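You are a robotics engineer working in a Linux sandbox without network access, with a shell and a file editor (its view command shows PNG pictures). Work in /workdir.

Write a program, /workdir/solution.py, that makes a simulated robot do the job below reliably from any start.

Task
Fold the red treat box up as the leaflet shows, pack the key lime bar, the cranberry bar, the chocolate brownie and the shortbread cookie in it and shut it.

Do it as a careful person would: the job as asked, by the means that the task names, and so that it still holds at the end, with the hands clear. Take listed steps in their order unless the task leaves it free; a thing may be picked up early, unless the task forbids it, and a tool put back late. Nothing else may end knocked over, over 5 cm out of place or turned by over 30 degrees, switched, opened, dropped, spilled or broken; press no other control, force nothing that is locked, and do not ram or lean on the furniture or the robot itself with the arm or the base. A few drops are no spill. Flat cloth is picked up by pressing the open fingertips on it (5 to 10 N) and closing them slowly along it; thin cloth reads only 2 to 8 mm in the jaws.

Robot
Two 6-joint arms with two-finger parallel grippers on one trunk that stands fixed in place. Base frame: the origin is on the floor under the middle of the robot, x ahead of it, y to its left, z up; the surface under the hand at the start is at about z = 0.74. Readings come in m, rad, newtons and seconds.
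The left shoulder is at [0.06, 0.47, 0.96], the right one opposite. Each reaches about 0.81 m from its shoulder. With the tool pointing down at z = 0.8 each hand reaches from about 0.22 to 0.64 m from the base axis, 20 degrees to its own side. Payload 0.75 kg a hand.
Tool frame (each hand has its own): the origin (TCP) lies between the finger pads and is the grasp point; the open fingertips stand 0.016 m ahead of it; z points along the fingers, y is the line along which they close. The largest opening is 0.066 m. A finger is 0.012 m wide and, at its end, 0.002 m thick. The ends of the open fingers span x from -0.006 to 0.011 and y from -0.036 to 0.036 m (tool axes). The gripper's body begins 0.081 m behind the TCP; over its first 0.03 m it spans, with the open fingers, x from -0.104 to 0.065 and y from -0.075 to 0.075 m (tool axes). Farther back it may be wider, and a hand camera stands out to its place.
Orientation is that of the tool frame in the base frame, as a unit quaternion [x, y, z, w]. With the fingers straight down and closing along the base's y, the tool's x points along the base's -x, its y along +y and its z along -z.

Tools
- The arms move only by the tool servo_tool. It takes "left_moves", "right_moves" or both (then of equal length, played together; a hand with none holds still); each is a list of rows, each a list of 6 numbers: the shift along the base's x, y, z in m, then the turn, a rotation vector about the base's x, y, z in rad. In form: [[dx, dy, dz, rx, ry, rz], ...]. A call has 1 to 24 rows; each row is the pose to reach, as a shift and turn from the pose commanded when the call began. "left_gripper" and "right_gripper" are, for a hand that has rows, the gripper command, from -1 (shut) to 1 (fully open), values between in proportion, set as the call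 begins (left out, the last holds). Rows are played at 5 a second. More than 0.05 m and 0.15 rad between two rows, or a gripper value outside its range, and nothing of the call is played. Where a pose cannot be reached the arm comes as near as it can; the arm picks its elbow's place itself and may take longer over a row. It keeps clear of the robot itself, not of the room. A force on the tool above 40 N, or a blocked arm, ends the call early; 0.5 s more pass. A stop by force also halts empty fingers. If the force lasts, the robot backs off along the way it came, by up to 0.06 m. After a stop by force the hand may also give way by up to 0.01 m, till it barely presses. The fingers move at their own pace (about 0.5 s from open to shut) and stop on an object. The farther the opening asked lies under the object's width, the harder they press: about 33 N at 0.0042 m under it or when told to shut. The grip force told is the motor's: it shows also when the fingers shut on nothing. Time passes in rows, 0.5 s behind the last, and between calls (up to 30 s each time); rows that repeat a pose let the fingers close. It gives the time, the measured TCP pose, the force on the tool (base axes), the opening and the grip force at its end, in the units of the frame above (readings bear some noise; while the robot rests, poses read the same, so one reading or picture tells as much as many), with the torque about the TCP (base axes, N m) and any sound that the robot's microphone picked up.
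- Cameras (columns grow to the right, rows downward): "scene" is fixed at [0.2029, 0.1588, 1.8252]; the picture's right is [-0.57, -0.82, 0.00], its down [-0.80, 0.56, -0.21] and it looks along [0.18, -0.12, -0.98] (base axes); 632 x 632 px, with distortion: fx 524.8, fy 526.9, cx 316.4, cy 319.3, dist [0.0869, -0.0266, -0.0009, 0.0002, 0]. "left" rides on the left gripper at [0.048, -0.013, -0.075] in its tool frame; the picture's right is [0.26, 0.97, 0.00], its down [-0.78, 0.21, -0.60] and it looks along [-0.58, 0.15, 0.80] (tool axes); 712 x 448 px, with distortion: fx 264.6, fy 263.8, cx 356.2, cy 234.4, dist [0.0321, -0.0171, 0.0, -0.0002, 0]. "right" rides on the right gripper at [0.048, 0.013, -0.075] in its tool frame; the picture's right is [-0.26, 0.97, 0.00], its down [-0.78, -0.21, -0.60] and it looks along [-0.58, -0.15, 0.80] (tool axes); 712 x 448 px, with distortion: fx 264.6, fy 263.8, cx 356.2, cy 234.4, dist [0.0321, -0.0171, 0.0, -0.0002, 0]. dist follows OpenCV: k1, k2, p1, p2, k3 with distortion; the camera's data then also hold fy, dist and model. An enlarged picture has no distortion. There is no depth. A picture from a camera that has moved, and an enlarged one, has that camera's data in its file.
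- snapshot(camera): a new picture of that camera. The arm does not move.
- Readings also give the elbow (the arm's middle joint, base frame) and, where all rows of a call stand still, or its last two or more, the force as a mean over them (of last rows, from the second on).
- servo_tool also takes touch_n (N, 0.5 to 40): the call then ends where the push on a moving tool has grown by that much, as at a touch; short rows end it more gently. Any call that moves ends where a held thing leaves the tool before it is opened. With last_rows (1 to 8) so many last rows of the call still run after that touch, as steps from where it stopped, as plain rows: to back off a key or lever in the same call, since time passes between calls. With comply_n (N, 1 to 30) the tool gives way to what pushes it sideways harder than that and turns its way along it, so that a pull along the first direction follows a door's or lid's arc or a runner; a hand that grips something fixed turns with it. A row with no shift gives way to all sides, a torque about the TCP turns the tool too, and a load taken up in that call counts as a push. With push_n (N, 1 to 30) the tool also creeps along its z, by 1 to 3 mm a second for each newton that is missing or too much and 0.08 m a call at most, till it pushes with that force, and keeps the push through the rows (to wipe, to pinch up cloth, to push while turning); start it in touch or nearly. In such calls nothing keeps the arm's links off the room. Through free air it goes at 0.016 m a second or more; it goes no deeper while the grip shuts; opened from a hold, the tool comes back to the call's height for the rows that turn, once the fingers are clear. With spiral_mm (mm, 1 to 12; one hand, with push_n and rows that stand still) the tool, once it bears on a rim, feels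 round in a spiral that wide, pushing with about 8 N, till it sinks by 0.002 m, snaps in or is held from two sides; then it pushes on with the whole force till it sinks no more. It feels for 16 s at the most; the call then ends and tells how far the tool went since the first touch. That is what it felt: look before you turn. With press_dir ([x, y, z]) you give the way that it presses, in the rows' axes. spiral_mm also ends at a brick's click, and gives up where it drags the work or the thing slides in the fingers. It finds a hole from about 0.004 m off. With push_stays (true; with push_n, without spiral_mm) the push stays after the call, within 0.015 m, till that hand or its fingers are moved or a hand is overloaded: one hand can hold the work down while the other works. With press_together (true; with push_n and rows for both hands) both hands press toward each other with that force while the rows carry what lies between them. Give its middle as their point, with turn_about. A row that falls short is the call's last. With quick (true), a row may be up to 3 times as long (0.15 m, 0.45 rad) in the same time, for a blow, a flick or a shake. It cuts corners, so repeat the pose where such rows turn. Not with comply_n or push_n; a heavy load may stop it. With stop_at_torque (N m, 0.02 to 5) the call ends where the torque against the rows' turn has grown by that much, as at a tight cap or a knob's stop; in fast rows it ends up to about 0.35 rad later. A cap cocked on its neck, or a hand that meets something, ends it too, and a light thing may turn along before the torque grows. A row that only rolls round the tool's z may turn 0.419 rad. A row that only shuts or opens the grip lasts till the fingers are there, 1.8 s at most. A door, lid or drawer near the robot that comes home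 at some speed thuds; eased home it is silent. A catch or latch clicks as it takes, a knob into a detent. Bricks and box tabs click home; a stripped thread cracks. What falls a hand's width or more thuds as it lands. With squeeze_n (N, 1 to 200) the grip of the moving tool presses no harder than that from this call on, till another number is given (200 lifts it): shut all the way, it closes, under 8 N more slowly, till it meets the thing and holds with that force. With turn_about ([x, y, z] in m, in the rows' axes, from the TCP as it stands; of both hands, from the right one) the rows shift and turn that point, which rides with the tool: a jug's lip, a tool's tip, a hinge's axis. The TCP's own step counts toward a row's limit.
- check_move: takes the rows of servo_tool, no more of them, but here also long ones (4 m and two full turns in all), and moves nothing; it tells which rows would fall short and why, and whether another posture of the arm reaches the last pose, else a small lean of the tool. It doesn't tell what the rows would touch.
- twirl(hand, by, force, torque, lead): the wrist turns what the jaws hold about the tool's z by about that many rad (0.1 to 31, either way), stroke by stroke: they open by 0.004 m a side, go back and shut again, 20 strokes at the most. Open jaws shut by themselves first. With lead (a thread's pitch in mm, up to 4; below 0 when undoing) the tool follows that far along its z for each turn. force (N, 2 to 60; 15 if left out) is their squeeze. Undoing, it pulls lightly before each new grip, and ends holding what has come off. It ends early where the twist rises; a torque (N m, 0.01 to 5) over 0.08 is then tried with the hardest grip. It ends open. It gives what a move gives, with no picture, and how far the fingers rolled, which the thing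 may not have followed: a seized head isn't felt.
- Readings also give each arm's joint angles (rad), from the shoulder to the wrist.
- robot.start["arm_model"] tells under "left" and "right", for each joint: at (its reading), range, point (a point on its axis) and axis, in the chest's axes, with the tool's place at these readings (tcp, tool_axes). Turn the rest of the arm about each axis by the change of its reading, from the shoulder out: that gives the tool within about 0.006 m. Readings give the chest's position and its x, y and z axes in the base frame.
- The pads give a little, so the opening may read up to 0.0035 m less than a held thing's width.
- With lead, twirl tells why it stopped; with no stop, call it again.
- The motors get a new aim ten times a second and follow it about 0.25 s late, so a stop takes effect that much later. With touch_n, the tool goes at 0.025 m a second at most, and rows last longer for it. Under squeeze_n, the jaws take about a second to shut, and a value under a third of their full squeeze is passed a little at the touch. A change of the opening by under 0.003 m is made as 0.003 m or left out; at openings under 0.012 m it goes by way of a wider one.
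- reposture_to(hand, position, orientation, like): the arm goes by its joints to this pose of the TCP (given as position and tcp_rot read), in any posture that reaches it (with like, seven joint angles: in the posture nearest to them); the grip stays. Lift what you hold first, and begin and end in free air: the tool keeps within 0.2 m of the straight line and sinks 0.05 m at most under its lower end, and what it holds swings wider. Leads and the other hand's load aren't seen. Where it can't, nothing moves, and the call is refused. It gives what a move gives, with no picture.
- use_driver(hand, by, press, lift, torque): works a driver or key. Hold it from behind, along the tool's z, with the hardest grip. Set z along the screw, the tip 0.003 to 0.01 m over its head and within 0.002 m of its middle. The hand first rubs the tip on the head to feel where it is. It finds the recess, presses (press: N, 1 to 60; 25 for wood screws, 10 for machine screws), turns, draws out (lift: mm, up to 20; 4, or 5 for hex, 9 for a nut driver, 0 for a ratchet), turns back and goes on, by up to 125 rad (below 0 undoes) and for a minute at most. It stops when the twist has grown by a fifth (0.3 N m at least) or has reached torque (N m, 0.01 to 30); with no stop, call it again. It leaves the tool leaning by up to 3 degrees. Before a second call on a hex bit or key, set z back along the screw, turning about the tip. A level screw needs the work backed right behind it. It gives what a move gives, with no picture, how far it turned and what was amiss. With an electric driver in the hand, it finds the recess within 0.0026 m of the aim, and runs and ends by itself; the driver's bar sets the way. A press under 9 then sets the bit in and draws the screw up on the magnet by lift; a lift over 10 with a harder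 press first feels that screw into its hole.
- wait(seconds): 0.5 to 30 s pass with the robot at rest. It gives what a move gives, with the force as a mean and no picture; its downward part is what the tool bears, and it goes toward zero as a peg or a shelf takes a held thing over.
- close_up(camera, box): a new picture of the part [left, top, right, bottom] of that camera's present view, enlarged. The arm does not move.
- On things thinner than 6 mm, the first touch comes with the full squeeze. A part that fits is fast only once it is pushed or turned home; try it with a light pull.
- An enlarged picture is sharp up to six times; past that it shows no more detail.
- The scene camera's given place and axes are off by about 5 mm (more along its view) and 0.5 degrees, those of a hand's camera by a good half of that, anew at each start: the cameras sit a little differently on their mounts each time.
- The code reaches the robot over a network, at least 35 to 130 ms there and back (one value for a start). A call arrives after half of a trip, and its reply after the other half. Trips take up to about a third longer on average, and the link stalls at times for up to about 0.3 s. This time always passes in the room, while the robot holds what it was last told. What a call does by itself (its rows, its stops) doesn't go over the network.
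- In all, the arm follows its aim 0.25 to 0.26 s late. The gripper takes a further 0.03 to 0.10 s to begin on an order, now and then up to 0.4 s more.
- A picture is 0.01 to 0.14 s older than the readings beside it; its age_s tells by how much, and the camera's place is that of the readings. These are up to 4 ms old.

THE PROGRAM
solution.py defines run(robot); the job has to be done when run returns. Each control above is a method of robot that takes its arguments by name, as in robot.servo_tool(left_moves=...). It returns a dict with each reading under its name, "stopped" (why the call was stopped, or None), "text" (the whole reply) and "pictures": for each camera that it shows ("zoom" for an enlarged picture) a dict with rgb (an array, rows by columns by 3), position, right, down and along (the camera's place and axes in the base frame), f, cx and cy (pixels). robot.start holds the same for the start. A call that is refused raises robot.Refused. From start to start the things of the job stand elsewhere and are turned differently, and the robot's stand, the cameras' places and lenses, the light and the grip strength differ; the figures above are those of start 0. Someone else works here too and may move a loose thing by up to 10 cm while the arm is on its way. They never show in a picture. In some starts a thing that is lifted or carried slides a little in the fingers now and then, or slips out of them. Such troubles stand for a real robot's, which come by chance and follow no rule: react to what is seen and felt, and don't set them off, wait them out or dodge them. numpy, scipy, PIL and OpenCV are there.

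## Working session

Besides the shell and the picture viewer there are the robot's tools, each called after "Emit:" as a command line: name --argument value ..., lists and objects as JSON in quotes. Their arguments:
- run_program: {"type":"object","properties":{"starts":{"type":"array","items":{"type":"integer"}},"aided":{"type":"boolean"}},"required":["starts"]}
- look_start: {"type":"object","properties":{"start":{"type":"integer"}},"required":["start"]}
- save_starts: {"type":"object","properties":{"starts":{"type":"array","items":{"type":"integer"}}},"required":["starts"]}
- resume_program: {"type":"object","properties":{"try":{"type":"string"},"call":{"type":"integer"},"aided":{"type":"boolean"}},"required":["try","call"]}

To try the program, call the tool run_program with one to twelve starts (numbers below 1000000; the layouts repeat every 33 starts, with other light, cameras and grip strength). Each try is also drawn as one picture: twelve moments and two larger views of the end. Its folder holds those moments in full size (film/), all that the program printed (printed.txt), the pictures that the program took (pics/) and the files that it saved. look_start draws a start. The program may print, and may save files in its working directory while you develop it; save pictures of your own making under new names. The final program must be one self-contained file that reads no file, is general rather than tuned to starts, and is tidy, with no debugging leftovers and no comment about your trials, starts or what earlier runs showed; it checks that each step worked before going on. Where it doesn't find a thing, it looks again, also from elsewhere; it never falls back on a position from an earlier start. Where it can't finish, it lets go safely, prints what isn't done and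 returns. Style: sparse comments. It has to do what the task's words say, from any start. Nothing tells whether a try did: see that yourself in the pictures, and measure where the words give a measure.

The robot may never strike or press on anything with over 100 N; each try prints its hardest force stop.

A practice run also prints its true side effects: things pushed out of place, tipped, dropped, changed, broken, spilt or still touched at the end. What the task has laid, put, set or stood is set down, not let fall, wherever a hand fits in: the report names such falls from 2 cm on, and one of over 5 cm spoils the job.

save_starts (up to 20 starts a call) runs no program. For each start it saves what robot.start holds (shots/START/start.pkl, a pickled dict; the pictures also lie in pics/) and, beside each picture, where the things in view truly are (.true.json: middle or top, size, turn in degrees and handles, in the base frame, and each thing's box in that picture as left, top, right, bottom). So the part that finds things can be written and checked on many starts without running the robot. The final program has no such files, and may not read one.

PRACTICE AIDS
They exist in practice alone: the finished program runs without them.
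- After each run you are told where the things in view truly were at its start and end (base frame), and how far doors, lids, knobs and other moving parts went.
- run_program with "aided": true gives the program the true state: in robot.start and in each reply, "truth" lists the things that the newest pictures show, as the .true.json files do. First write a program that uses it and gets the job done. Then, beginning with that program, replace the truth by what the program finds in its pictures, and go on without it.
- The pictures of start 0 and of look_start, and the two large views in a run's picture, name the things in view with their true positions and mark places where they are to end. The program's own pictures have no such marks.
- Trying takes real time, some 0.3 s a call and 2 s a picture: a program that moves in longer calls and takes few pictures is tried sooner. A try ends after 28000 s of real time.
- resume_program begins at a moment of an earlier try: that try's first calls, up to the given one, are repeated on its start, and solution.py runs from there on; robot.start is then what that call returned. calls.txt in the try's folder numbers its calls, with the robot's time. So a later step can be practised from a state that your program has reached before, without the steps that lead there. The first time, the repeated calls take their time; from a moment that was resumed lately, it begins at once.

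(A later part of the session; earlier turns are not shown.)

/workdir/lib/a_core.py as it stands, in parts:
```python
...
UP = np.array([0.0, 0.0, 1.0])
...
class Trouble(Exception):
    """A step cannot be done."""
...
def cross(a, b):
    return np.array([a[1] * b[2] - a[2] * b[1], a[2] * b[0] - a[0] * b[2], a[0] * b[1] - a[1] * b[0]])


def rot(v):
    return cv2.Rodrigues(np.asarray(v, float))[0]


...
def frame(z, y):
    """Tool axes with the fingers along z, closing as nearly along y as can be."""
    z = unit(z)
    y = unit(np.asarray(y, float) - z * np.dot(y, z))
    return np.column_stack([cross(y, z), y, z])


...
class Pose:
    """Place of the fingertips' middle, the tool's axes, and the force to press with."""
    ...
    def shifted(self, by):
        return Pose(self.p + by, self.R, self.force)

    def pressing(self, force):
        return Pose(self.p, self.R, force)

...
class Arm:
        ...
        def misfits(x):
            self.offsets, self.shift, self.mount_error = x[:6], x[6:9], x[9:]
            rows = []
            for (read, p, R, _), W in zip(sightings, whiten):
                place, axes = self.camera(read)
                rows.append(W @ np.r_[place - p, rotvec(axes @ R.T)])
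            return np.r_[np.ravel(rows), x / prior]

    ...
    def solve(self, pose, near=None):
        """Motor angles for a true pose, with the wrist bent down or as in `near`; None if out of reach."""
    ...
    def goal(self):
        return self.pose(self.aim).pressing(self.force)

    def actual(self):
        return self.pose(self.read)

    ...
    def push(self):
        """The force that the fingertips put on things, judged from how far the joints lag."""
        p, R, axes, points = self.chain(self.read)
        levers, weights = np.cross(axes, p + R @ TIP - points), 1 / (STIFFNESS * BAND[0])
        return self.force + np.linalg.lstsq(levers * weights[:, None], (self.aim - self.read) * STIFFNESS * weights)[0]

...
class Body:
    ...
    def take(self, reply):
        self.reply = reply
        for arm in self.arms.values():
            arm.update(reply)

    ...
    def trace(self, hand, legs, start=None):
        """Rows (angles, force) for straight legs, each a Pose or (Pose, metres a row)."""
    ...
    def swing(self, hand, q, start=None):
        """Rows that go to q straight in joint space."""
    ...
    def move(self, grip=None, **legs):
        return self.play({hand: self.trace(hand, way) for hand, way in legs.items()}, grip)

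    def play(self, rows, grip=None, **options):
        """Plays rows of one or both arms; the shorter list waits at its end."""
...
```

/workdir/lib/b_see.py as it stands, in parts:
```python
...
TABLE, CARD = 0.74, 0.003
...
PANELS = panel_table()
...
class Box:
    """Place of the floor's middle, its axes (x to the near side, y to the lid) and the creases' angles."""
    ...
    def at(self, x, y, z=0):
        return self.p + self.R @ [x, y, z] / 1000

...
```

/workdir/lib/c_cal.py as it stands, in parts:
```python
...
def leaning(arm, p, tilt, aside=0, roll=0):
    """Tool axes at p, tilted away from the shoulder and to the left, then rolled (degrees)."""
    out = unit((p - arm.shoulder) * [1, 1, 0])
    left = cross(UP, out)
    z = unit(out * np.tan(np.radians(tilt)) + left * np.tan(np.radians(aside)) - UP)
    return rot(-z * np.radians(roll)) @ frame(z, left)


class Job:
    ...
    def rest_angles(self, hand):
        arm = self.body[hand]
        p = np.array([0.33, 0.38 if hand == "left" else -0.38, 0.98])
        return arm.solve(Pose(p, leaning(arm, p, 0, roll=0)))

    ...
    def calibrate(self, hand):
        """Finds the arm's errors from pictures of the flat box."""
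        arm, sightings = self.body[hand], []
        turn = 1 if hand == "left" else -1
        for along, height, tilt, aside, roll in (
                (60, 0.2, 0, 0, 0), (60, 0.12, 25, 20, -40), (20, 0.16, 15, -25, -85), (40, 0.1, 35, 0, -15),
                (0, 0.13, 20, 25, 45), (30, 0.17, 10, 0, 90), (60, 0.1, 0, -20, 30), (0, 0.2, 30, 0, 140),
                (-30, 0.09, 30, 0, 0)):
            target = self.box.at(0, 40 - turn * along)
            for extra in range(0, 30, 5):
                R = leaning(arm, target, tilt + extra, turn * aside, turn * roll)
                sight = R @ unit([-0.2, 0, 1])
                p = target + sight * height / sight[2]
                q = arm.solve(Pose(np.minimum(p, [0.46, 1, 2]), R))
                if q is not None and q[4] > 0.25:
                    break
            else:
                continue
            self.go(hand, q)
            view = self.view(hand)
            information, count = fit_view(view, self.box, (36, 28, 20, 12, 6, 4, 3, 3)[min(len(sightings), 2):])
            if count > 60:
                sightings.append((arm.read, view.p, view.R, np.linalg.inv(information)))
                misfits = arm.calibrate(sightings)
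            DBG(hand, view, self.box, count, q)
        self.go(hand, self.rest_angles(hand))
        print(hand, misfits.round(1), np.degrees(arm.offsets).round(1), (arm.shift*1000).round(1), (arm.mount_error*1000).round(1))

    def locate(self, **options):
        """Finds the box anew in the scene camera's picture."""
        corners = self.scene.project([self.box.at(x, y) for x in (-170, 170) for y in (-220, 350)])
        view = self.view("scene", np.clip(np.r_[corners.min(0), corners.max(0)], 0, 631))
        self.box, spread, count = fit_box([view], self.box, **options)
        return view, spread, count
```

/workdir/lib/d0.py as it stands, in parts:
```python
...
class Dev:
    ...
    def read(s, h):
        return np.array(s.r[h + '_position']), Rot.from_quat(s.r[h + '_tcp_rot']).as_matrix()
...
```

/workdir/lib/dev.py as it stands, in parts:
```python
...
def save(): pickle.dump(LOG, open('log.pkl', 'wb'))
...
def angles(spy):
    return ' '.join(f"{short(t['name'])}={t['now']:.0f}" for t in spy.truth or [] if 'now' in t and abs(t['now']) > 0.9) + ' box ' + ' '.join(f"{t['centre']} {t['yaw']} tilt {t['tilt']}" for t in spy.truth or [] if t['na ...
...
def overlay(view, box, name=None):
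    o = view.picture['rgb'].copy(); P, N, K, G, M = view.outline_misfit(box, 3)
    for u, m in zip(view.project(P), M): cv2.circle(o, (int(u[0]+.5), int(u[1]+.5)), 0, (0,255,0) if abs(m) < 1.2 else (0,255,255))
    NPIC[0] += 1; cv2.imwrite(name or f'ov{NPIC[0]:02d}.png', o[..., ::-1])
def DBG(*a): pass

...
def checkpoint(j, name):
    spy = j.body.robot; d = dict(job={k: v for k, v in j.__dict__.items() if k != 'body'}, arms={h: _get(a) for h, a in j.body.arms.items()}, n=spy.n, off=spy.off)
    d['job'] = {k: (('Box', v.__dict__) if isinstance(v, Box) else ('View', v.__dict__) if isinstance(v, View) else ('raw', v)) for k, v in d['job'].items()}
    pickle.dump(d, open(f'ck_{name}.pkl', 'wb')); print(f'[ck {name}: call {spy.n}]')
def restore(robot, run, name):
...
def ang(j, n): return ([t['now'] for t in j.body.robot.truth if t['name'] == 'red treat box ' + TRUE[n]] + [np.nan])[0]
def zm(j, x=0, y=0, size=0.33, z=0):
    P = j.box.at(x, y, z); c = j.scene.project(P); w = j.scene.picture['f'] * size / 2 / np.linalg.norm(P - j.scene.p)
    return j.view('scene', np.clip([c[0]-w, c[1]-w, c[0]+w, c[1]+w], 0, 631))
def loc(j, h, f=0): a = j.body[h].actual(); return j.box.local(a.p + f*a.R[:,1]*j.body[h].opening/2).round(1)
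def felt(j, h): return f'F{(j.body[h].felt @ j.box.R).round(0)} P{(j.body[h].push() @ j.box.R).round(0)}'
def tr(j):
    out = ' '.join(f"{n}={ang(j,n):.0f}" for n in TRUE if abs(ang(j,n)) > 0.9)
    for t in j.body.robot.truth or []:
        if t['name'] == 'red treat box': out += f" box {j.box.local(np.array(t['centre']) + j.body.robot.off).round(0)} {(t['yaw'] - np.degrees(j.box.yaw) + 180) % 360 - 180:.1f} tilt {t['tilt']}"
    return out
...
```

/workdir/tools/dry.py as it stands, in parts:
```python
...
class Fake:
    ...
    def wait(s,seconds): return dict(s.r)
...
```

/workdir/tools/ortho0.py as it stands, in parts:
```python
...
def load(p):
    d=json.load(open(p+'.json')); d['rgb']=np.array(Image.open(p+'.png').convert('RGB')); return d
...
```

View /workdir/view/o.png

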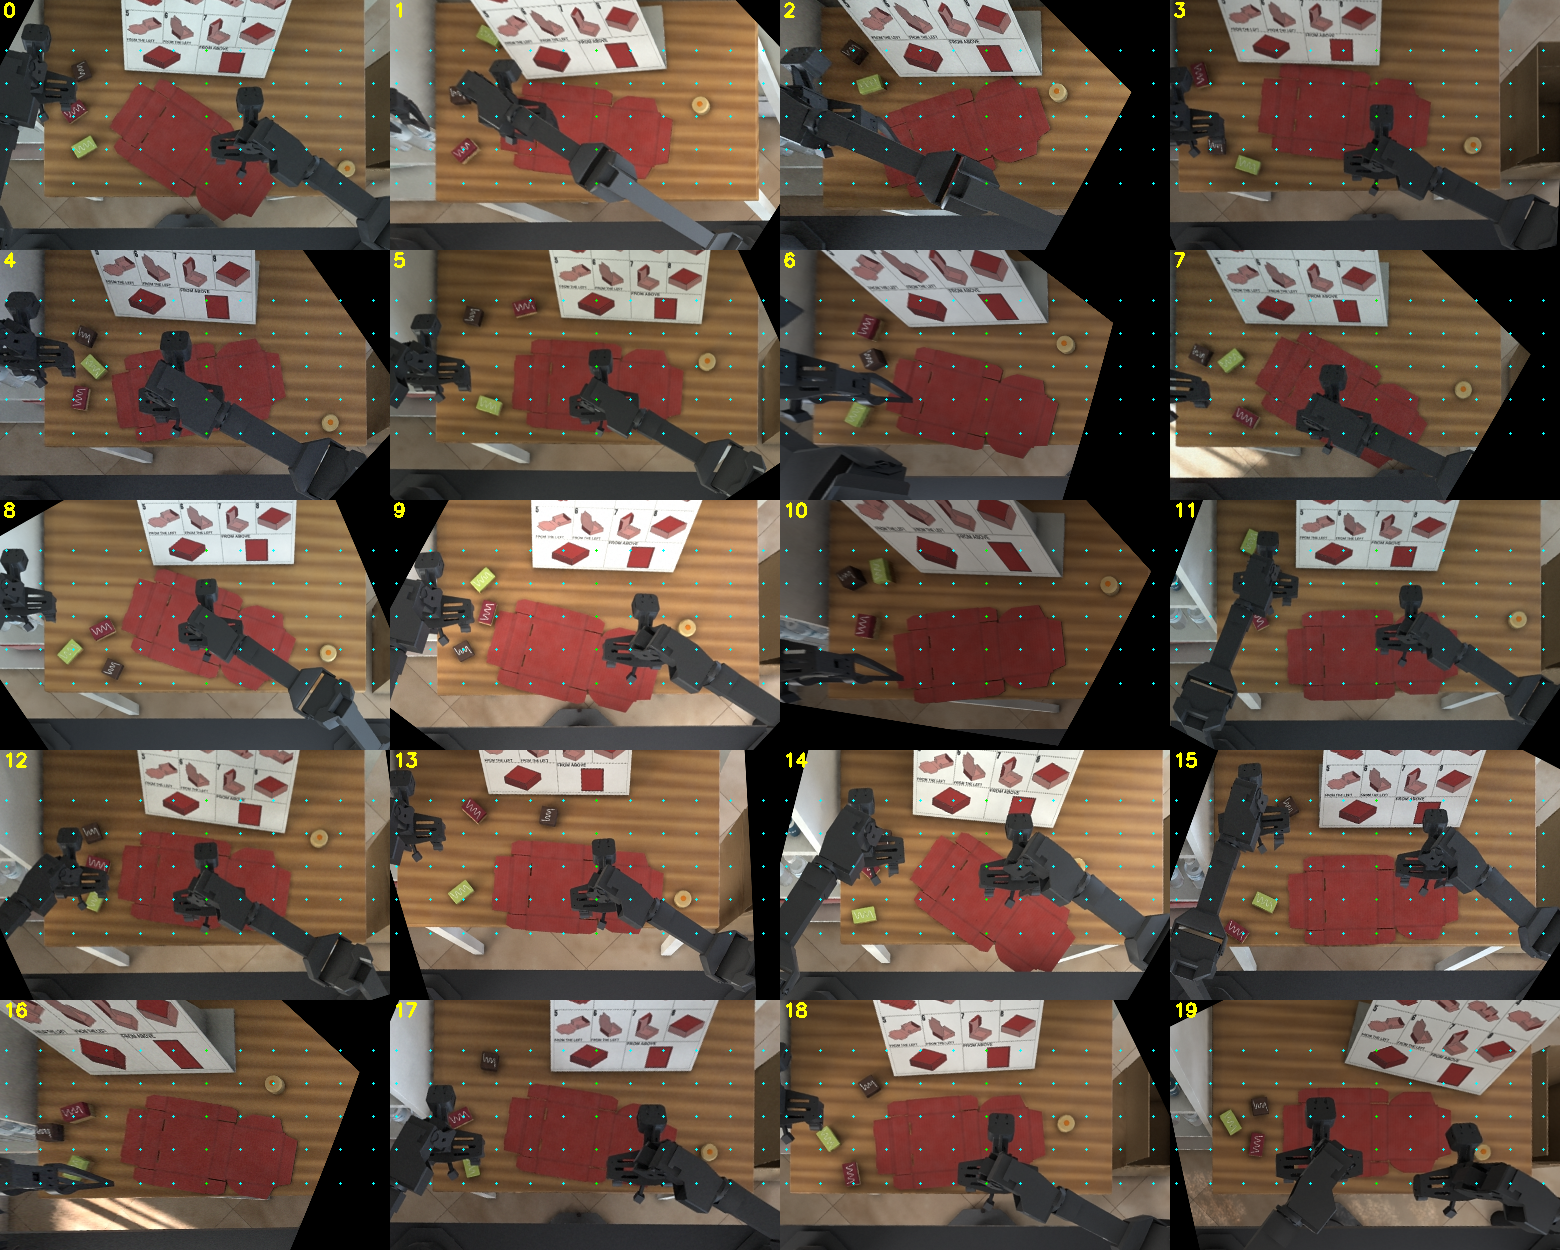

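```bash
cd /workdir; cat exp/e9.py; cat runs/020_start18/printed.txt | cut -c1-200; python3 - <<'E'
import pickle,numpy as np
st=pickle.load(open('shots/18/start.pkl','rb')); print(np.array(st['arm_model']['left']['range']).round(2).tolist())
E
grep -n "moved\|ck " -r runs/017_start18/solution.py | head; sed -n '/^def run/,$p' runs/017_start18/solution.py
```

```text
def run(robot):
    j = restore(robot, '016_start18', 'cal'); b = j.body; L, Rt = b['left'], b['right']; B, D = j.box.at, j.box.way
    try:
        p = B(0, 0, 1.5); P = Pose(p, leaning(L, p, 10))
        b.move(grip=dict(left=0.066)); j.go('left', L.solve(P.shifted(UP*0.04)))
        b.move(left=[P.shifted(UP*0.008), (P, 0.003), P.pressing(-UP*8)])
        b.move(left=[(P.shifted([0,-0.1,0]).pressing([0,-3,-8]), 0.01)]); here = L.actual()
        b.move(left=[(Pose(here.p, P.R), 0.004), Pose(here.p+UP*0.05, P.R)]); j.go('left', j.rest_angles('left'))
        j.box.p = j.box.p + [0,-0.095,0]; v, sp, n = j.locate(reaches=(40,24,12,6,4,3,3), shift=0.03); overlay(v, j.box); print(sp, n, tr(j)); checkpoint(j, 'moved')
        B, D = j.box.at, j.box.way
        p = B(-30, 60, 1.5); H = Pose(p, leaning(Rt, p, 35)); j.go('right', Rt.solve(H.shifted(UP*0.04)))
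        b.move(right=[H.shifted(UP*0.008), (H, 0.003), H.pressing(-UP*24)]); print('hold', loc(j,'right'), felt(j,'right'))
        for name, p, sh in (('card', B(20,-70,1.5), 0), ('table', B(20,-215,-1.5), 0)):
            P = Pose(p, leaning(L, p, 0)); t = P.R[:,1]
            b.move(grip=dict(left=0)); j.go('left', L.solve(P.shifted(UP*0.04))); b.move(left=[P.shifted(UP*0.008)])
            for V in (0, 8):
                Q = P.pressing(-UP*V) if V else P.shifted(UP*0.008); b.move(left=[(Q, 0.003)])
                for d in (0.025, -0.025):
                    b.move(left=[(Q.shifted(t*d), 0.006)]); print(name, V, ((L.actual().p-Q.p-t*d)@P.R*1000).round(1), (L.felt@P.R).round(1))
            b.move(left=[Pose(L.actual().p+UP*0.04, P.R)])
        zm(j); print(tr(j))
    finally: save()
-- S 12 [-70.9 -38.3   3. ] [-135.9  -36.5    0.2] F[-1. -1. 22.] P[ -2.   2. -17.]
0.0621 10.2 [-73.8 -38.2   2.9] [-135.8  -36.6    0.5] F[ 0. -0. 22.] P[ -1.   0. -16.]  box [-2. -0.  0.] 0.3 tilt 0
5 0.061 9.4 [-71.4 -39.8   2.8] [-132.3  -38.9    5.1] F[-8.  3. 15.] P[  4.   2. -23.] 5.5
10 0.0608 9.9 [-70.6 -39.8   2.8] [-131.   -39.2    9.9] F[-11.   5.  14.] P[  1.   4. -24.] 11.3
15 0.0602 10.6 [-70.  -39.9   3. ] [-128.8  -39.4   15.5] F[-10.   4.  15.] P[  3.   3. -25.] 18.3
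20 0.0597 9.6 [-69.8 -39.9   2.9] [-126.9  -39.6   20.3] F[-9.  5. 15.] P[  2.   3. -25.] 24.3
25 0.0583 8.8 [-70.4 -39.9   3. ] [-124.5  -39.7   24.6] F[-9.  4. 16.] P[  1.   4. -25.] 30.4
30 0.0443 0.0 [-72.2 -40.2   3.1] [-111.9  -39.6   22.8] F[-5.  1. 16.] P[ -4.   7. -26.] 9.9
35 0.0 1.1 [-76.  -39.4   2.9] [-76.  -39.4   2.9] F[-1.  0. 10.] P[ -4.   5. -23.] 9.9
far side=10 box [-2. -0.  0.] 0.3 tilt 0
far side=10 box [0. 0. 1.] 0.0 tilt 0 18.05940981660373
[[-3.05, 3.05], [-1.82, 1.22], [0.0, 0.0], [0.03, 3.11], [-3.05, 3.05], [-1.83, 2.2], [-3.05, 3.05]]
303:                ("back ear", side + " side", (0, 1), 78.1,
507:    """The box moved on the table, and with these creases bent, so that its outline fits the views.
509:    prior, moved = np.array([shift, shift, turn] + [bend] * len(creases), float), np.zeros(3 + len(creases))
521:        step, information, inliers = robust_step(np.vstack(rows), np.concatenate(misfits), prior, -moved,
523:        moved += step
662:    pickle.dump(d, open(f'ck_{name}.pkl', 'wb')); print(f'[ck {name}: call {spy.n}]')
672:TRUE = {'near side':'right side','far side':'left side','near front ear':'right front ear','far front ear':'left front ear','near back ear':'right back ear','far back ear':'left back ear','front':'front wall','top':'wall top','inner':'inner wall','back':'back wall','lid':'lid','flap':'lid flap','near wing':'right lid wing','far wing':'left lid wing'}
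696:        j.box.p = j.box.p + [0,-0.095,0]; v, sp, n = j.locate(reaches=(40,24,12,6,4,3,3), shift=0.03); overlay(v, j.box); print(sp, n, tr(j)); checkpoint(j, 'moved')
def run(robot):
    j = restore(robot, '016_start18', 'cal'); b = j.body; L, Rt = b['left'], b['right']; B, D = j.box.at, j.box.way
    try:
        p = B(0, 0, 1.5); P = Pose(p, leaning(L, p, 10))
        b.move(grip=dict(left=0.066)); j.go('left', L.solve(P.shifted(UP*0.04)))
        b.move(left=[P.shifted(UP*0.008), (P, 0.003), P.pressing(-UP*8)])
        b.move(left=[(P.shifted([0,-0.1,0]).pressing([0,-3,-8]), 0.01)]); here = L.actual()
        b.move(left=[(Pose(here.p, P.R), 0.004), Pose(here.p+UP*0.05, P.R)]); j.go('left', j.rest_angles('left'))
        j.box.p = j.box.p + [0,-0.095,0]; v, sp, n = j.locate(reaches=(40,24,12,6,4,3,3), shift=0.03); overlay(v, j.box); print(sp, n, tr(j)); checkpoint(j, 'moved')
        B, D = j.box.at, j.box.way
        p = B(-30, 60, 1.5); H = Pose(p, leaning(Rt, p, 35)); j.go('right', Rt.solve(H.shifted(UP*0.04)))
        b.move(right=[H.shifted(UP*0.008), (H, 0.003), H.pressing(-UP*24)]); print('hold', loc(j,'right'), felt(j,'right'))
        for name, p, sh in (('card', B(20,-70,1.5), 0), ('table', B(20,-215,-1.5), 0)):
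            P = Pose(p, leaning(L, p, 0)); t = P.R[:,1]
            b.move(grip=dict(left=0)); j.go('left', L.solve(P.shifted(UP*0.04))); b.move(left=[P.shifted(UP*0.008)])
            for V in (0, 8):
                Q = P.pressing(-UP*V) if V else P.shifted(UP*0.008); b.move(left=[(Q, 0.003)])
                for d in (0.025, -0.025):
                    b.move(left=[(Q.shifted(t*d), 0.006)]); print(name, V, ((L.actual().p-Q.p-t*d)@P.R*1000).round(1), (L.felt@P.R).round(1))
            b.move(left=[Pose(L.actual().p+UP*0.04, P.R)])
        zm(j); print(tr(j))
    finally: save()
```

```bash
cd /workdir; python3 - <<'E'
s=open('lib/c_cal.py').read()
s=s.replace("            DBG(hand, view, self.box, count, q)\n","")
s=s.replace("        print(hand, misfits.round(1), np.degrees(arm.offsets).round(1), (arm.shift*1000).round(1), (arm.mount_error*1000).round(1))\n","")
s+='''
    def approach(self, hand, pose, opening, height=0.05):
        """Brings the hand over the pose."""
        q = self.body[hand].solve(pose.shifted(UP * height))
        if q is None:
            raise Trouble(f"the {hand} hand cannot reach {np.round(pose.p, 3)}")
        self.body.play({hand: self.body.swing(hand, q)}, {hand: opening})

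    def press(self, hand, pose, force):
        self.body.move(**{hand: [pose.shifted(UP * 0.008), (pose, 0.004), pose.pressing(-UP * force)]})

    def lift(self, hand, height=0.06):
        """Eases off where the hand is, and raises it."""
        here = Pose(self.body[hand].actual().p, self.body[hand].goal().R)
        self.body.move(**{hand: [here, (here.shifted(UP * 0.008), 0.004), here.shifted(UP * height)]})

    def rest(self, hand):
        self.go(hand, self.rest_angles(hand))

    def drag_box(self, goal):
        """Slides the box to its goal under the left fingertips."""
        p = self.box.at(0, 0, 2)
        start = Pose(p, frame(leaning(self.body["left"], p, 15)[:, 2], UP[::-1] + [0, 1, 0]))
        self.approach("left", start, 0.066)
        self.press("left", start, 9)
        turn, way = goal.R @ self.box.R.T, goal.p - self.box.p
        end = Pose(p + way, turn @ start.R, way / max(np.linalg.norm(way), 0.01) * 3 - UP * 9)
        self.body.move(left=[(end, 0.008)])
        self.lift("left")
        self.rest("left")
        self.box = Box(goal.p, goal.R, self.box.angles)
        self.locate(reaches=(40, 24, 12, 6, 4, 3, 3), shift=0.03)


class Straddle:
    """A hand astride a crease: its inner fingertip holds the flat panel down, the outer one works the flap.
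    Lengths are in mm and angles in degrees."""

    def __init__(self, job, hand, name, along, lean):
        self.job, self.body, self.hand, self.arm = job, job.body, hand, job.body[hand]
        _, way, crease, outline = PANELS[name]
        self.out, across = job.box.R @ way, job.box.R @ abs(cross(way, UP))
        self.width = ((outline @ way[:2]).max() - crease) * 1000
        self.hinge = job.box.p + self.out * crease + across * along / 1000 + UP * CARD
        fingers = across * np.sin(np.radians(lean)) - UP * np.cos(np.radians(lean))
        self.axes = min((frame(fingers, self.out * s) for s in (1, -1)), key=self.wrist_roll)

    def wrist_roll(self, R):
        q = self.arm.solve(Pose(self.hinge, R))
        return np.inf if q is None else abs(q[5])

    def pose(self, inset, tilt, opening, push=(0, 0)):
        turn = rot(cross(self.out, UP) * np.radians(tilt))
        return Pose(self.hinge + (turn @ self.out * opening / 2 - self.out * inset) / 1000, turn @ self.axes,
                    -self.out * push[0] - UP * push[1])

    def opening_for(self, inset, tilt, angle):
        """The opening at which the outer finger holds the flap at this angle."""
        radii, tilt, slope = np.linspace(0, self.width, 200), np.radians(tilt), np.radians(angle - tilt)
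        out = inset * np.cos(tilt) - 1.5 * np.sin(tilt) + radii * np.cos(slope) + 1.5 * np.sin(slope)
        up = -inset * np.sin(tilt) - 1.5 * np.cos(tilt) + radii * np.sin(slope) - 1.5 * np.cos(slope)
        return (out - 0.087 * np.maximum(up - 8.5, 0))[up >= 0].max()

    def go(self, inset, tilt, opening, push=(0, 18)):
        self.body.play({self.hand: self.body.trace(self.hand, [(self.pose(inset, tilt, opening, push), 0.01)])},
                       {self.hand: opening / 1000})
'''
open('lib/c_cal.py','w').write(s)
E
cat > exp/e11.py <<'E'
def run(robot):
    j = restore(robot, '016_start18', 'cal'); b = j.body; L, Rt = b['left'], b['right']
    try:
        for _ in range(2):
            j.drag_box(Box([0.42, 0.125, TABLE], rot(UP*np.pi))); print(j.box.p, np.degrees(j.box.yaw), tr(j))
            if np.linalg.norm(j.box.p[:2]-[0.42,0.125]) < 0.008 and abs(j.box.yaw-np.pi) < 0.04: break
        checkpoint(j, 'placed')
        name, h = 'far side', 'left'; A = b[h]
        s = Straddle(j, h, name, -20, 15); sg = np.sign(s.axes[:,1] @ s.out)
        def P(tag): print(tag, f'w {A.opening*1000:.1f} g {b.reply[h+"_grip_force"]}', loc(j,h,-sg), loc(j,h,sg), felt(j,h), ang(j,name))
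        d = 60 - s.width
        j.approach(h, s.pose(d, -2.5, 66), 0.066); j.press(h, s.pose(d, -2.5, 66), 16); zm(j, -60); P('land')
        for tilt in (22, 42):
            b.play({}, {h: 0}, squeeze_n=12); b.take(b.robot.wait(seconds=0.5)); P('squeeze'); w = A.opening*1000
            b.move(**{h: [(s.pose(d, t, w, (5, 20)), 0.006) for t in np.linspace(0, tilt, tilt//8+2)[1:]]}); P('tilt')
            b.play({}, {h: 0.066}); s.go(d, -1, 66); P('back')
        b.play({}, {h: 0.066}, squeeze_n=25)
        for a in (40, 55, 68, 80, 92, 104, 116):
            t = np.clip(a - 70, 0, 33); s.go(d, t, s.opening_for(d, t, a)); P(f'a {a} t {t} w {s.opening_for(d, t, a):.1f}')
        for w in (35, 50, 66): s.go(d, 25, w)
        P('open'); d2 = 27
        b.move(**{h: [s.pose(d, 25, 66), s.pose(d, 25, 66).shifted(UP*0.006), (s.pose(d2, 25, 66).shifted(UP*0.006), 0.008), (s.pose(d2, 25, 66), 0.004), s.pose(d2, 25, 66, (0,18))]}); P('moved')
        d = d2
        for a in (80, 95, 108, 120, 132, 142, 150, 158):
            t = 35; s.go(d, t, s.opening_for(d, t, a)); P(f'a {a} t {t} w {s.opening_for(d, t, a):.1f}')
        b.take(b.robot.wait(seconds=7)); zm(j, -60); P('dwell'); print(tr(j))
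        for w in (35, 50, 66): s.go(d, 35, w)
        P('open'); j.lift(h); j.rest(h); j.box.angles[name] = 85
        v, sp, n = j.locate(creases=[name]); overlay(v, j.box); print(tr(j), j.box.angles[name], sp, n); checkpoint(j, 'far')
    finally: save()
E
./mk exp/e11.py; python3 tools/dry.py 18 2>&1 | tail -5 | cut -c1-200
```

```text
 box [0. 1. 0.] 0.3 tilt 0
open w 66.0 g 0.0 [-122.   -28.1   39.4] [-176.9  -47.5   70.5] F[-1.  0.  0.] P[-192.   80.  -50.] nan
 box [0. 1. 0.] 0.3 tilt 0 37.67601925059766 [0.0002 0.0002 0.001  1.2695] 350
[ck far: call 93]
DRY done 64
```

Emit:
resume_program --try "runs/016_start18" --call 40 --aided true

```text
start 18: the program ran to its end; ended at 166 s after 53 calls; force stops 0; side effects: none; picture: runs/021_start18/film.png
truly, at the start (base frame, m): red treat box middle [0.424, 0.149, 0.741], turned -175.0 degrees; key lime bar middle [0.431, 0.468, 0.749], turned -144.0 degrees; red treat box inside top [0.424, 0.148, 0.743], turned -175.0 degrees; cranberry bar middle [0.326, 0.401, 0.749], turned -169.0 degrees; chocolate brownie middle [0.588, 0.349, 0.749], turned 123.0 degrees; shortbread cookie middle [0.48, -0.237, 0.749], turned 94.0 degrees; red treat box right back ear middle [0.323, 0.035, 0.741], turned to 0.0 degrees (shut 90.0, open 0.0); red treat box right lid wing middle [0.342, -0.068, 0.741], turned to 0.0 degrees (shut 90.0, open 0.0); red treat box inner wall middle [0.41, 0.309, 0.741], turned to 0.0 degrees (shut 90.0, open 0.0); red treat box wall top middle [0.412, 0.282, 0.741], turned to -0.0 degrees (shut 90.0, open 0.0); red treat box right side middle [0.314, 0.14, 0.741], turned to 0.0 degrees (shut 90.0, open 0.0); red treat box front wall middle [0.415, 0.255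, 0.741], turned to -0.0 degrees (shut 90.0, open 0.0); red treat box back wall middle [0.433, 0.044, 0.741], turned to -0.0 degrees (shut 90.0, open 0.0); red treat box lid middle [0.442, -0.056, 0.741], turned to 0.0 degrees (shut 90.0, open 0.0); red treat box left front ear middle [0.525, 0.266, 0.741], turned to -0.0 degrees (shut 90.0, open 0.0); red treat box right front ear middle [0.304, 0.247, 0.741], turned to -0.0 degrees (shut 90.0, open 0.0)
truly, at the end (base frame, m): red treat box middle [0.41, 0.128, 0.741], turned -171.0 degrees; key lime bar middle [0.431, 0.468, 0.749], turned -144.0 degrees; red treat box inside top [0.41, 0.126, 0.743], turned -171.0 degrees; cranberry bar middle [0.326, 0.401, 0.749], turned -169.0 degrees; chocolate brownie middle [0.588, 0.349, 0.749], turned 123.0 degrees; shortbread cookie middle [0.48, -0.237, 0.749], turned 94.0 degrees; red treat box inner wall middle [0.385, 0.286, 0.742], turned to -0.0 degrees (shut 90.0, open 0.0); red treat box wall top middle [0.389, 0.26, 0.742], turned to -0.1 degrees (shut 90.0, open 0.0); red treat box front wall middle [0.393, 0.233, 0.742], turned to 0.4 degrees (shut 90.0, open 0.0); red treat box right front ear middle [0.284, 0.217, 0.742], turned to 0.4 degrees (shut 90.0, open 0.0); red treat box left front ear middle [0.501, 0.251, 0.75], turned to 0.1 degrees (shut 90.0, open 0.0); red treat box lid flap middle [0.457, -0.17, 0.741], turned to 0.0 degrees (shut 90.0, open 0.0); red treat box right side middle [0.3, 0.111, 0.742], turned to 0.1 degrees (shut 90.0, open 0.0); red treat box left side middle [0.517, 0.145, 0.75], turned to 21.1 degrees (shut 90.0, open 0.0); flashlight battery middle [0.546, 0.68, 0.889], turned -90.0 degrees; red treat box right lid wing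 middle [0.343, -0.094, 0.742], turned to 0.0 degrees (shut 90.0, open 0.0)
truly, parts that move: red treat box right back ear turns from 90 (shut) to 0 (open) degrees: 0 at the start, 0 to 0.3 on the way, 0.3 at the end; red treat box right lid wing turns from 90 (shut) to 0 (open) degrees: 0 at the start, 0 to 0 on the way, 0 at the end; red treat box inner wall turns from 90 (shut) to 0 (open) degrees: 0 at the start, 0 to 0 on the way, -0 at the end; red treat box wall top turns from 90 (shut) to 0 (open) degrees: -0 at the start, -0.1 to -0 on the way, -0.1 at the end; red treat box right side turns from 90 (shut) to 0 (open) degrees: 0 at the start, 0 to 0.1 on the way, 0.1 at the end; red treat box front wall turns from 90 (shut) to 0 (open) degrees: -0 at the start, -0 to 1.8 on the way, 0.4 at the end; red treat box back wall turns from 90 (shut) to 0 (open) degrees: -0 at the start, -0 to 3.2 on the way, 0 at the end; red treat box lid turns from 90 (shut) to 0 (open) degrees: 0 at the start, 0 to 0 on the way, 0 at the end
    3.3] F[ 3. -3. 29.] P[ 45. -34. -14.] 8.9
tilt w 44.3 g 9.8 [-77.1 -19.7   4.1] [-108.6  -22.5   35.1] F[-6.  3. 16.] P[ 198. -171.   81.] 48.8
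back w 65.9 g 0.0 [-75.2 -18.3   2.5] [-141.   -20.7    5.2] F[ 6. -3. 22.] P[ 55. -40.  -9.] 20.5
a 40 t 0 w 48.3 w 47.8 g 0.2 [-76.7 -18.3   2.8] [-124.3  -20.1    6. ] F[-11.   7.  10.] P[ 58. -42.  -6.] 20.4
a 55 t 0 w 38.7 w 41.3 g 7.3 [-76.9 -20.5   4.3] [-118.   -22.3    7.3] F[-11.   7.   9.] P[ 61. -43.  -7.] 22.2
a 68 t 0 w 29.0 w 34.0 g 16.5 [-78.7 -21.8   7.1] [-112.5  -23.7    9.4] F[-8.  5. 13.] P[ 57. -40. -10.] 25.4
a 80 t 10 w 27.1 w 31.1 g 13.3 [-79.5 -21.9  10.7] [-109.7  -23.6   18.1] F[-7.  3. 16.] P[ 53. -41. -11.] 37.2
a 92 t 22 w 26.3 w 31.1 g 13.7 [-78.  -21.6  12.3] [-105.9  -23.6   25.7] F[-1. -2. 23.] P[ 60. -42.  -8.] 47.9
a 104 t 33 w 24.3 w 30.5 g 19.3 [-77.7 -19.1  14.5] [-101.9  -21.6   32.8] F[ 3. -5. 21.] P[ 326. -288.  129.] 59.1
a 116 t 33 w 14.6 w 30.5 g 19.6 [-77.4 -19.1  14.6] [-101.3  -21.6   33.3] F[ 2. -5. 23.] P[ 340. -307.  139.] 60.0
open w 65.1 g 0.1 [-75.  -20.1   2.8] [-130.8  -22.9   36.3] F[13. -9. 30.] P[ 142. -102.   30.] 11.3
moved w 63.2 g 0.0 [-64.5 -17.7   3.2] [-118.4  -21.    36.1] F[-1.  0. 16.] P[ 192. -146.   58.] 20.9
a 80 t 35 w 55.1 w 54.8 g 0.1 [-61.7 -20.    3.7] [-102.7  -23.2   40. ] F[-6.  4.  9.] P[ 386. -360.  183.] 21.0
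a 95 t 35 w 44.9 w 43.2 g 0.1 [-62.2 -20.8   3.6] [-94.4 -23.4  32.3] F[-4.  1. 14.] P[ 373. -347.  182.] 21.0
a 108 t 35 w 34.8 w 34.0 g 0.1 [-63.  -21.5   3.6] [-88.3 -23.4  26.2] F[-4. -1. 14.] P[ 358. -334.  179.] 21.0
a 120 t 35 w 25.0 w 23.0 g 0.0 [-63.9 -22.1   3.7] [-81.  -23.4  19. ] F[-6.  1. 17.] P[ 340. -317.  174.] 21.0
a 132 t 35 w 20.7 w 19.2 g 0.0 [-64.  -22.1   3.3] [-78.2 -23.2  16.2] F[-7.  4. 15.] P[ 344. -322.  179.] 21.0
a 142 t 35 w 17.7 w 19.2 g 0.1 [-63.9 -22.2   3.4] [-78.1 -23.3  16.2] F[-6.  3. 16.] P[ 338. -315.  175.] 21.0
a 150 t 35 w 15.1 w 12.7 g 0.0 [-63.9 -22.5   3.5] [-73.4 -23.3  12. ] F[-8.  2. 12.] P[ 328. -307.  172.] 21.0
a 158 t 35 w 12.2 w 13.0 g 0.1 [-63.9 -22.5   3.4] [-73.5 -23.3  12.1] F[-7.  3. 16.] P[ 322. -300.  167.] 21.0
dwell w 12.7 g 0.1 [-63.5 -22.7   3.3] [-72.9 -23.4  11.8] F[-5.  1. 16.] P[ 322. -300.  167.] 21.0
far side=21 box [14. -2.  0.] 4.4 tilt 0
open w 64.8 g 0.0 [-62.7 -22.1   3.7] [-111.1  -26.    46.6] F[  8. -10.  16.] P[ 403. -364.  182.] 21.1
far side=21 box [-0.  0.  0.] 0.3 tilt 0 20.549369289196466 [0.0001 0.0001 0.0004 2.1288] 554
[ck far: call 93]
```

```bash
cd /workdir; head -12 runs/021_start18/printed.txt | cut -c1-200; ls runs/021_start18/pics runs/021_start18/film; python3 - <<'E'
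import pickle,numpy as np
st=pickle.load(open('runs/021_start18/log.pkl','rb'))
for n,k,r in st[:30]:
    if 'left_joint angles' in r: print(n, r['clock'], r['left_joint angles'])
E
```

```text
[0.4253 0.1319 0.74  ] 184.6415432949739  box [-0. -1.  0.] 0.4 tilt 0
[0.4247 0.13   0.74  ] 184.62912164780664  box [-0. -1.  0.] 0.4 tilt 0
[ck placed: call 52]
land w 65.6 g 0.0 [-70.9 -18.5   2.4] [-136.5  -17.7   -0.5] F[ 4. -2. 21.] P[ -0.  -0. -16.] 0.1
squeeze w 61.8 g 9.8 [-74.2 -18.5   2.2] [-135.9  -17.7   -0.3] F[ 4. -3. 20.] P[  1.  -1. -15.] 0.1
tilt w 57.2 g 8.4 [-71.8 -21.1   2.8] [-125.1  -21.9   23.5] F[-9.  4. 14.] P[  2.   2. -23.] 29.1
back w 65.9 g 0.1 [-70.2 -20.4   2.3] [-136.   -22.5    4.3] F[ 13. -10.  26.] P[ 52. -37. -13.] 8.7
squeeze w 57.8 g 9.8 [-72.6 -19.1   2.2] [-130.4  -21.     3.3] F[ 3. -3. 29.] P[ 45. -34. -14.] 8.9
tilt w 44.3 g 9.8 [-77.1 -19.7   4.1] [-108.6  -22.5   35.1] F[-6.  3. 16.] P[ 198. -171.   81.] 48.8
back w 65.9 g 0.0 [-75.2 -18.3   2.5] [-141.   -20.7    5.2] F[ 6. -3. 22.] P[ 55. -40.  -9.] 20.5
a 40 t 0 w 48.3 w 47.8 g 0.2 [-76.7 -18.3   2.8] [-124.3  -20.1    6. ] F[-11.   7.  10.] P[ 58. -42.  -6.] 20.4
a 55 t 0 w 38.7 w 41.3 g 7.3 [-76.9 -20.5   4.3] [-118.   -22.3    7.3] F[-11.   7.   9.] P[ 61. -43.  -7.] 22.2
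runs/021_start18/film:
00_68s.png
01_74s.png
02_85s.png
03_92s.png
04_97s.png
05_109s.png
06_116s.png
07_129s.png
08_136s.png
09_144s.png
10_165s.png
11_166s.png

runs/021_start18/pics:
060_zoom.json
060_zoom.png
068_zoom.json
068_zoom.png
072_zoom.json
072_zoom.png
112_zoom.json
112_zoom.png
119_zoom.json
119_zoom.png
start 71.7 [0.332, -0.225, 0.0, 2.002, -0.007, 1.333, 0.037]
servo_tool 74.2 [0.738, 0.513, 0.0, 1.744, -0.028, 0.609, -0.017]
servo_tool 76.0 [0.737, 0.616, 0.0, 1.761, -0.023, 0.487, -0.019]
servo_tool 77.5 [0.759, 0.654, 0.0, 1.682, 0.0, 0.532, -0.072]
servo_tool 79.4 [0.756, 0.529, 0.0, 1.663, 0.0, 0.67, -0.089]
servo_tool 81.8 [0.332, -0.222, 0.0, 2.011, -0.016, 1.333, 0.037]
servo_tool 84.6 [0.761, 0.552, 0.0, 1.676, -0.023, 0.637, 0.002]
servo_tool 86.4 [0.761, 0.651, 0.0, 1.691, -0.023, 0.522, 0.005]
servo_tool 87.5 [0.756, 0.654, 0.0, 1.682, 0.019, 0.527, -0.086]
servo_tool 89.3 [0.756, 0.525, 0.0, 1.67, 0.016, 0.665, -0.108]
servo_tool 91.8 [0.335, -0.218, 0.0, 2.009, -0.017, 1.328, 0.038]
servo_tool 94.9 [0.511, 0.824, 0.0, 1.154, 0.258, 1.054, -1.065]
servo_tool 97.0 [0.513, 0.913, 0.0, 1.162, 0.276, 0.962, -1.107]
servo_tool 103.2 [0.513, 0.915, 0.0, 1.157, 0.276, 0.96, -1.108]
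wait 104.3 [0.513, 0.915, 0.0, 1.157, 0.276, 0.96, -1.108]
servo_tool 106.6 [0.62, 0.7, 0.0, 1.606, -0.106, 0.372, -0.799]
servo_tool 107.8 [0.618, 0.698, 0.0, 1.604, -0.103, 0.368, -0.799]
servo_tool 109.2 [0.515, 0.843, 0.0, 1.306, 0.293, 0.799, -1.11]
servo_tool 114.9 [0.517, 0.848, 0.0, 1.295, 0.297, 0.815, -1.107]
wait 116.0 [0.517, 0.848, 0.0, 1.297, 0.297, 0.813, -1.107]
servo_tool 119.3 [0.73, 0.677, 0.0, 1.881, -2.178, 0.346, 1.276]
servo_tool 120.4 [0.726, 0.668, 0.0, 1.881, -2.189, 0.356, 1.278]
servo_tool 122.7 [0.515, 0.85, 0.0, 1.29, 0.293, 0.794, -1.107]
servo_tool 123.5 [0.513, 0.852, 0.0, 1.286, 0.295, 0.799, -1.108]
servo_tool 124.4 [0.531, 0.817, 0.0, 1.354, 0.276, 0.737, -1.093]
servo_tool 125.7 [0.531, 0.801, 0.0, 1.384, 0.283, 0.717, -1.098]
servo_tool 127.2 [0.531, 0.787, 0.0, 1.4, 0.288, 0.712, -1.089]
```

View /workdir/runs/021_start18/film.png

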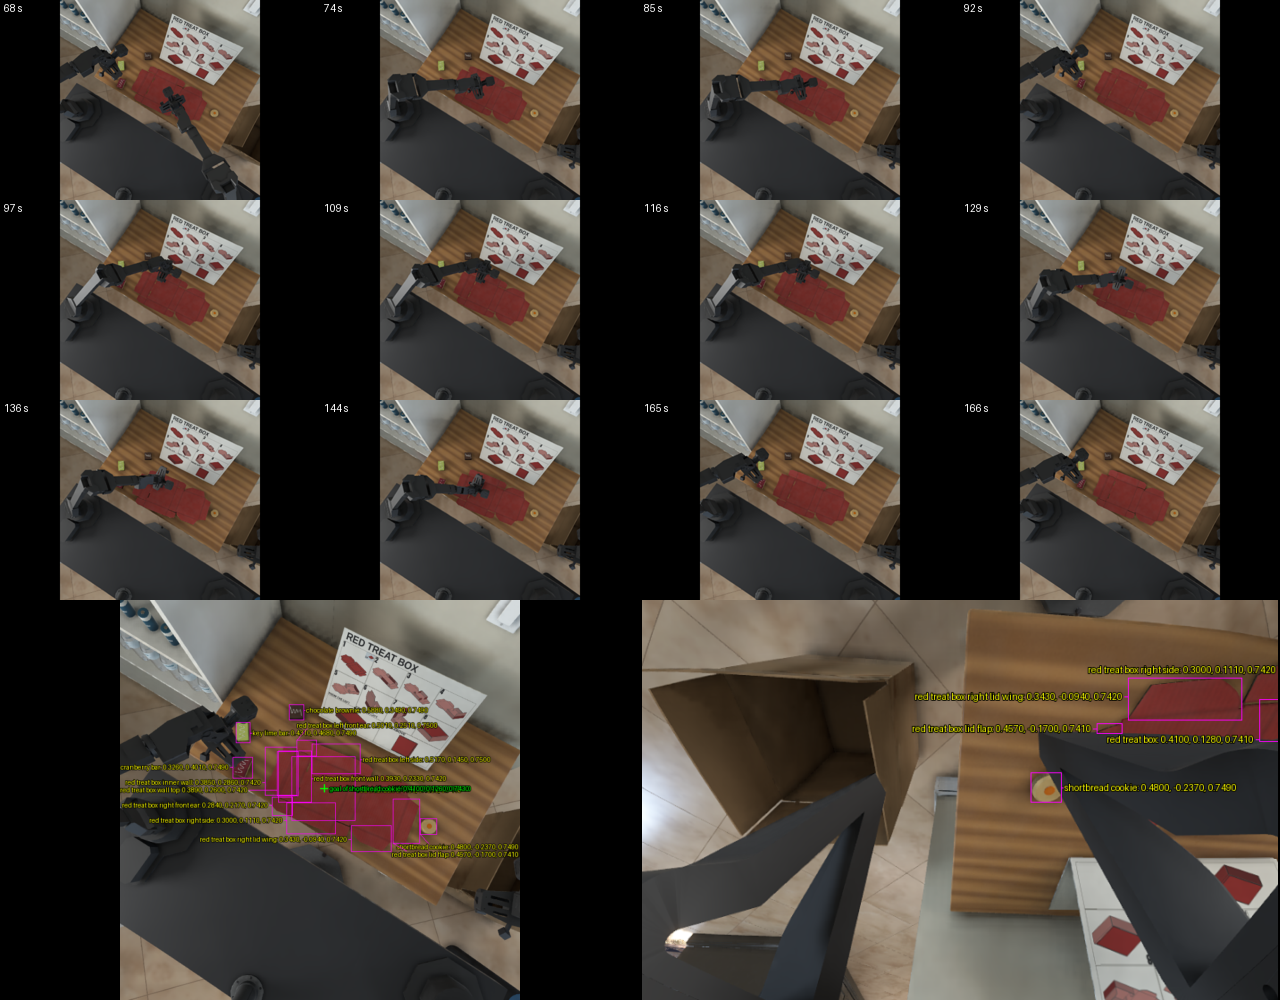

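```bash
cd /workdir; python3 - <<'E'
import pickle,numpy as np
np.set_printoptions(precision=4,suppress=True,linewidth=200)
st=pickle.load(open('runs/021_start18/log.pkl','rb'))
for n,k,r in st[12:22]:
    if n=='servo_tool' and r['clock']>104:
        print(r['clock'], {a:b for a,b in k.items() if 'moves' not in a}); print(np.array(k['left_moves'])); print('   ', r['text'][:260].replace('\n',' | '))
E
```

```text
106.6 {}
[[-0.0035 -0.0038  0.0144  0.0021 -0.0937  0.0004]
 [-0.0135 -0.0058  0.0117  0.0105 -0.1589 -0.0064]
 [-0.0157 -0.0059  0.0131  0.0131 -0.2195 -0.0069]
 [-0.0178 -0.006   0.0144  0.0159 -0.2805 -0.0073]
 [-0.0199 -0.0061  0.0157  0.019  -0.3421 -0.0076]
 [-0.0219 -0.0061  0.0169  0.022  -0.4043 -0.0078]]
    clock: 106.6 | left_position: [0.513, 0.1557, 0.7714] | left_tcp_rot: [0.667, 0.708, 0.05, 0.226] | left_force: [8.8, -3.1, 13.5] | left_wrist_torque: [-0.02, 0.31, -0.08] | left_gripper_width: 0.0572 | left_grip_force: 8.4 | left_joint angles: [0.62, 0.7, 0.0, 1.606, -0.10
107.8 {'left_gripper': 1.0}
[[0. 0. 0. 0. 0. 0.]]
    clock: 107.8 | left_position: [0.5149, 0.156, 0.7737] | left_tcp_rot: [0.664, 0.71, 0.05, 0.229] | left_force: [-0.5, -0.1, 1.4] | left_mean force: [-0.3, -0.39, 1.51] | left_wrist_torque: [0.03, 0.03, 0.02] | left_gripper_width: 0.0656 | left_grip_force: 0.0 | left_joint ang
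109.2 {'left_gripper': 1.0}
[[ 0.0089  0.0051 -0.011  -0.0009  0.1062  0.0073]
 [ 0.015   0.0062 -0.0117 -0.0094  0.1965  0.0092]
 [ 0.0212  0.0078 -0.0127 -0.017   0.2858  0.012 ]
 [ 0.0276  0.0098 -0.0142 -0.0241  0.3747  0.0158]]
    clock: 109.2 | left_position: [0.5241, 0.1593, 0.761] | left_tcp_rot: [0.652, 0.743, -0.081, 0.126] | left_force: [-13.3, 8.6, 26.5] | left_wrist_torque: [0.08, 0.94, -0.15] | left_gripper_width: 0.0659 | left_grip_force: 0.1 | left_joint angles: [0.515, 0.843, 0.0, 1.306, 
114.9 {'squeeze_n': 12, 'left_gripper': -1.0}
[[0. 0. 0. 0. 0. 0.]]
    clock: 114.9 | left_position: [0.5227, 0.1578, 0.7603] | left_tcp_rot: [0.652, 0.744, -0.085, 0.121] | left_force: [-3.5, 2.1, 28.0] | left_mean force: [-7.25, 4.22, 28.05] | left_wrist_torque: [0.32, 1.41, -0.22] | left_gripper_width: 0.0578 | left_grip_force: 9.9 | left_joi
```

```bash
cd /workdir; cat > tools/replay.py <<'E'
# replay a run's logged replies through its own solution.py; prints aim/command/read joints for one hand in a clock range
import sys,pickle,os,io,contextlib,numpy as np
run,h,t0,t1=sys.argv[1],sys.argv[2],float(sys.argv[3]),float(sys.argv[4])
log=pickle.load(open(f'runs/{run}/log.pkl','rb')); G={}; exec(compile(open(f'runs/{run}/solution.py').read(),'s','exec'),G)
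np.set_printoptions(precision=3,suppress=True,linewidth=200); out=[]
class Fake:
    Refused=RuntimeError; start=log[0][2]; i=0
    def __getattr__(s,n):
        def call(**k): s.i+=1; return log[s.i][2]
        return call
old=G['Body'].take
def take(b,r):
    old(b,r); a=b[h]
    if t0<=r['clock']<=t1:
        p,R=a.command; rg=a.range; a.range=rg+[-1,1]; o,sh=a.offsets,a.shift; a.offsets,a.shift=o*0,sh*0; qc=a.solve(G['Pose'](p+R@G['TIP'],R),a.aim); a.range,a.offsets,a.shift=rg,o,sh
        out.append(f"{r['clock']:.1f} aim {a.aim} read-aim {((a.read-a.aim)*1000).round()} read-cmd {((a.read-qc)*1000).round() if qc is not None else None} F {a.felt} w {a.opening}")
G['Body'].take=take; os.chdir('/tmp')
with contextlib.redirect_stdout(io.StringIO()):
    try: G['run'](Fake())
    except Exception as e: out.append(repr(e))
print('\n'.join(out))
E
python3 tools/replay.py 021_start18 left 96 124
```

```text
97.0 aim [ 0.507  0.914  1.157  0.277  0.962 -1.101] read-aim [ 6. -1.  4. -1. -1. -6.] read-cmd [  0. -29. -14.   7.  -1.   1.] F [-3.9  1.7 21.4] w 0.0656
103.2 aim [ 0.507  0.914  1.157  0.277  0.962 -1.101] read-aim [ 5.  1.  1. -2. -2. -7.] read-cmd [ -1. -27. -18.   6.  -2.   0.] F [-2.5  2.7 19.6] w 0.0618
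104.3 aim [ 0.507  0.914  1.157  0.277  0.962 -1.101] read-aim [ 5.  1.  1. -2. -2. -7.] read-cmd [ -1. -27. -18.   6.  -2.   0.] F [-3.8  2.4 19.8] w 0.0618
106.6 aim [ 0.619  0.705  1.594 -0.11   0.369 -0.814] read-aim [ 2. -4. 11.  4.  2. 15.] read-cmd [-19. -15. -24.  -3. -14.   3.] F [ 8.8 -3.1 13.5] w 0.0572
107.8 aim [ 0.619  0.705  1.594 -0.11   0.369 -0.814] read-aim [-1. -7. 10.  7. -1. 15.] read-cmd [-22. -18. -24.  -0. -17.   3.] F [-0.5 -0.1  1.4] w 0.0656
109.2 aim [ 0.513  0.897  1.189  0.266  0.924 -1.099] read-aim [   3.  -55.  117.   27. -125.  -11.] read-cmd [   8.  -87.  114.   36. -132.   -4.] F [-13.3   8.6  26.5] w 0.0659
114.9 aim [ 0.513  0.897  1.189  0.266  0.924 -1.099] read-aim [   4.  -49.  106.   31. -109.   -8.] read-cmd [  10.  -81.  103.   39. -116.   -1.] F [-3.5  2.1 28. ] w 0.0578
116.0 aim [ 0.513  0.897  1.189  0.266  0.924 -1.099] read-aim [   4.  -49.  107.   31. -111.   -8.] read-cmd [  10.  -81.  104.   40. -119.   -1.] F [-3.6  2.6 29.4] w 0.0578
119.3 aim [ 0.727  0.667  1.827 -1.813  0.284  0.861] read-aim [   4.   10.   54. -365.   62.  415.] read-cmd [ -17.  -18.   19. -381.   73.  401.] F [ 6.3 -2.2 15.8] w 0.0443
120.4 aim [ 0.727  0.667  1.827 -1.813  0.284  0.861] read-aim [  -1.    2.   55. -376.   72.  417.] read-cmd [ -21.  -26.   20. -392.   83.  403.] F [ 5.6  1.4 19.5] w 0.0632
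122.7 aim [ 0.513  0.897  1.189  0.266  0.924 -1.099] read-aim [   1.  -48.  101.   27. -130.   -8.] read-cmd [   7.  -80.   98.   35. -137.   -1.] F [-6.1  2.3 22.3] w 0.0659
123.5 aim [ 0.513  0.897  1.189  0.266  0.924 -1.099] read-aim [  -0.  -45.   97.   29. -125.   -9.] read-cmd [   6.  -77.   95.   37. -132.   -2.] F [-7.9  3.3 20.5] w 0.0659
```

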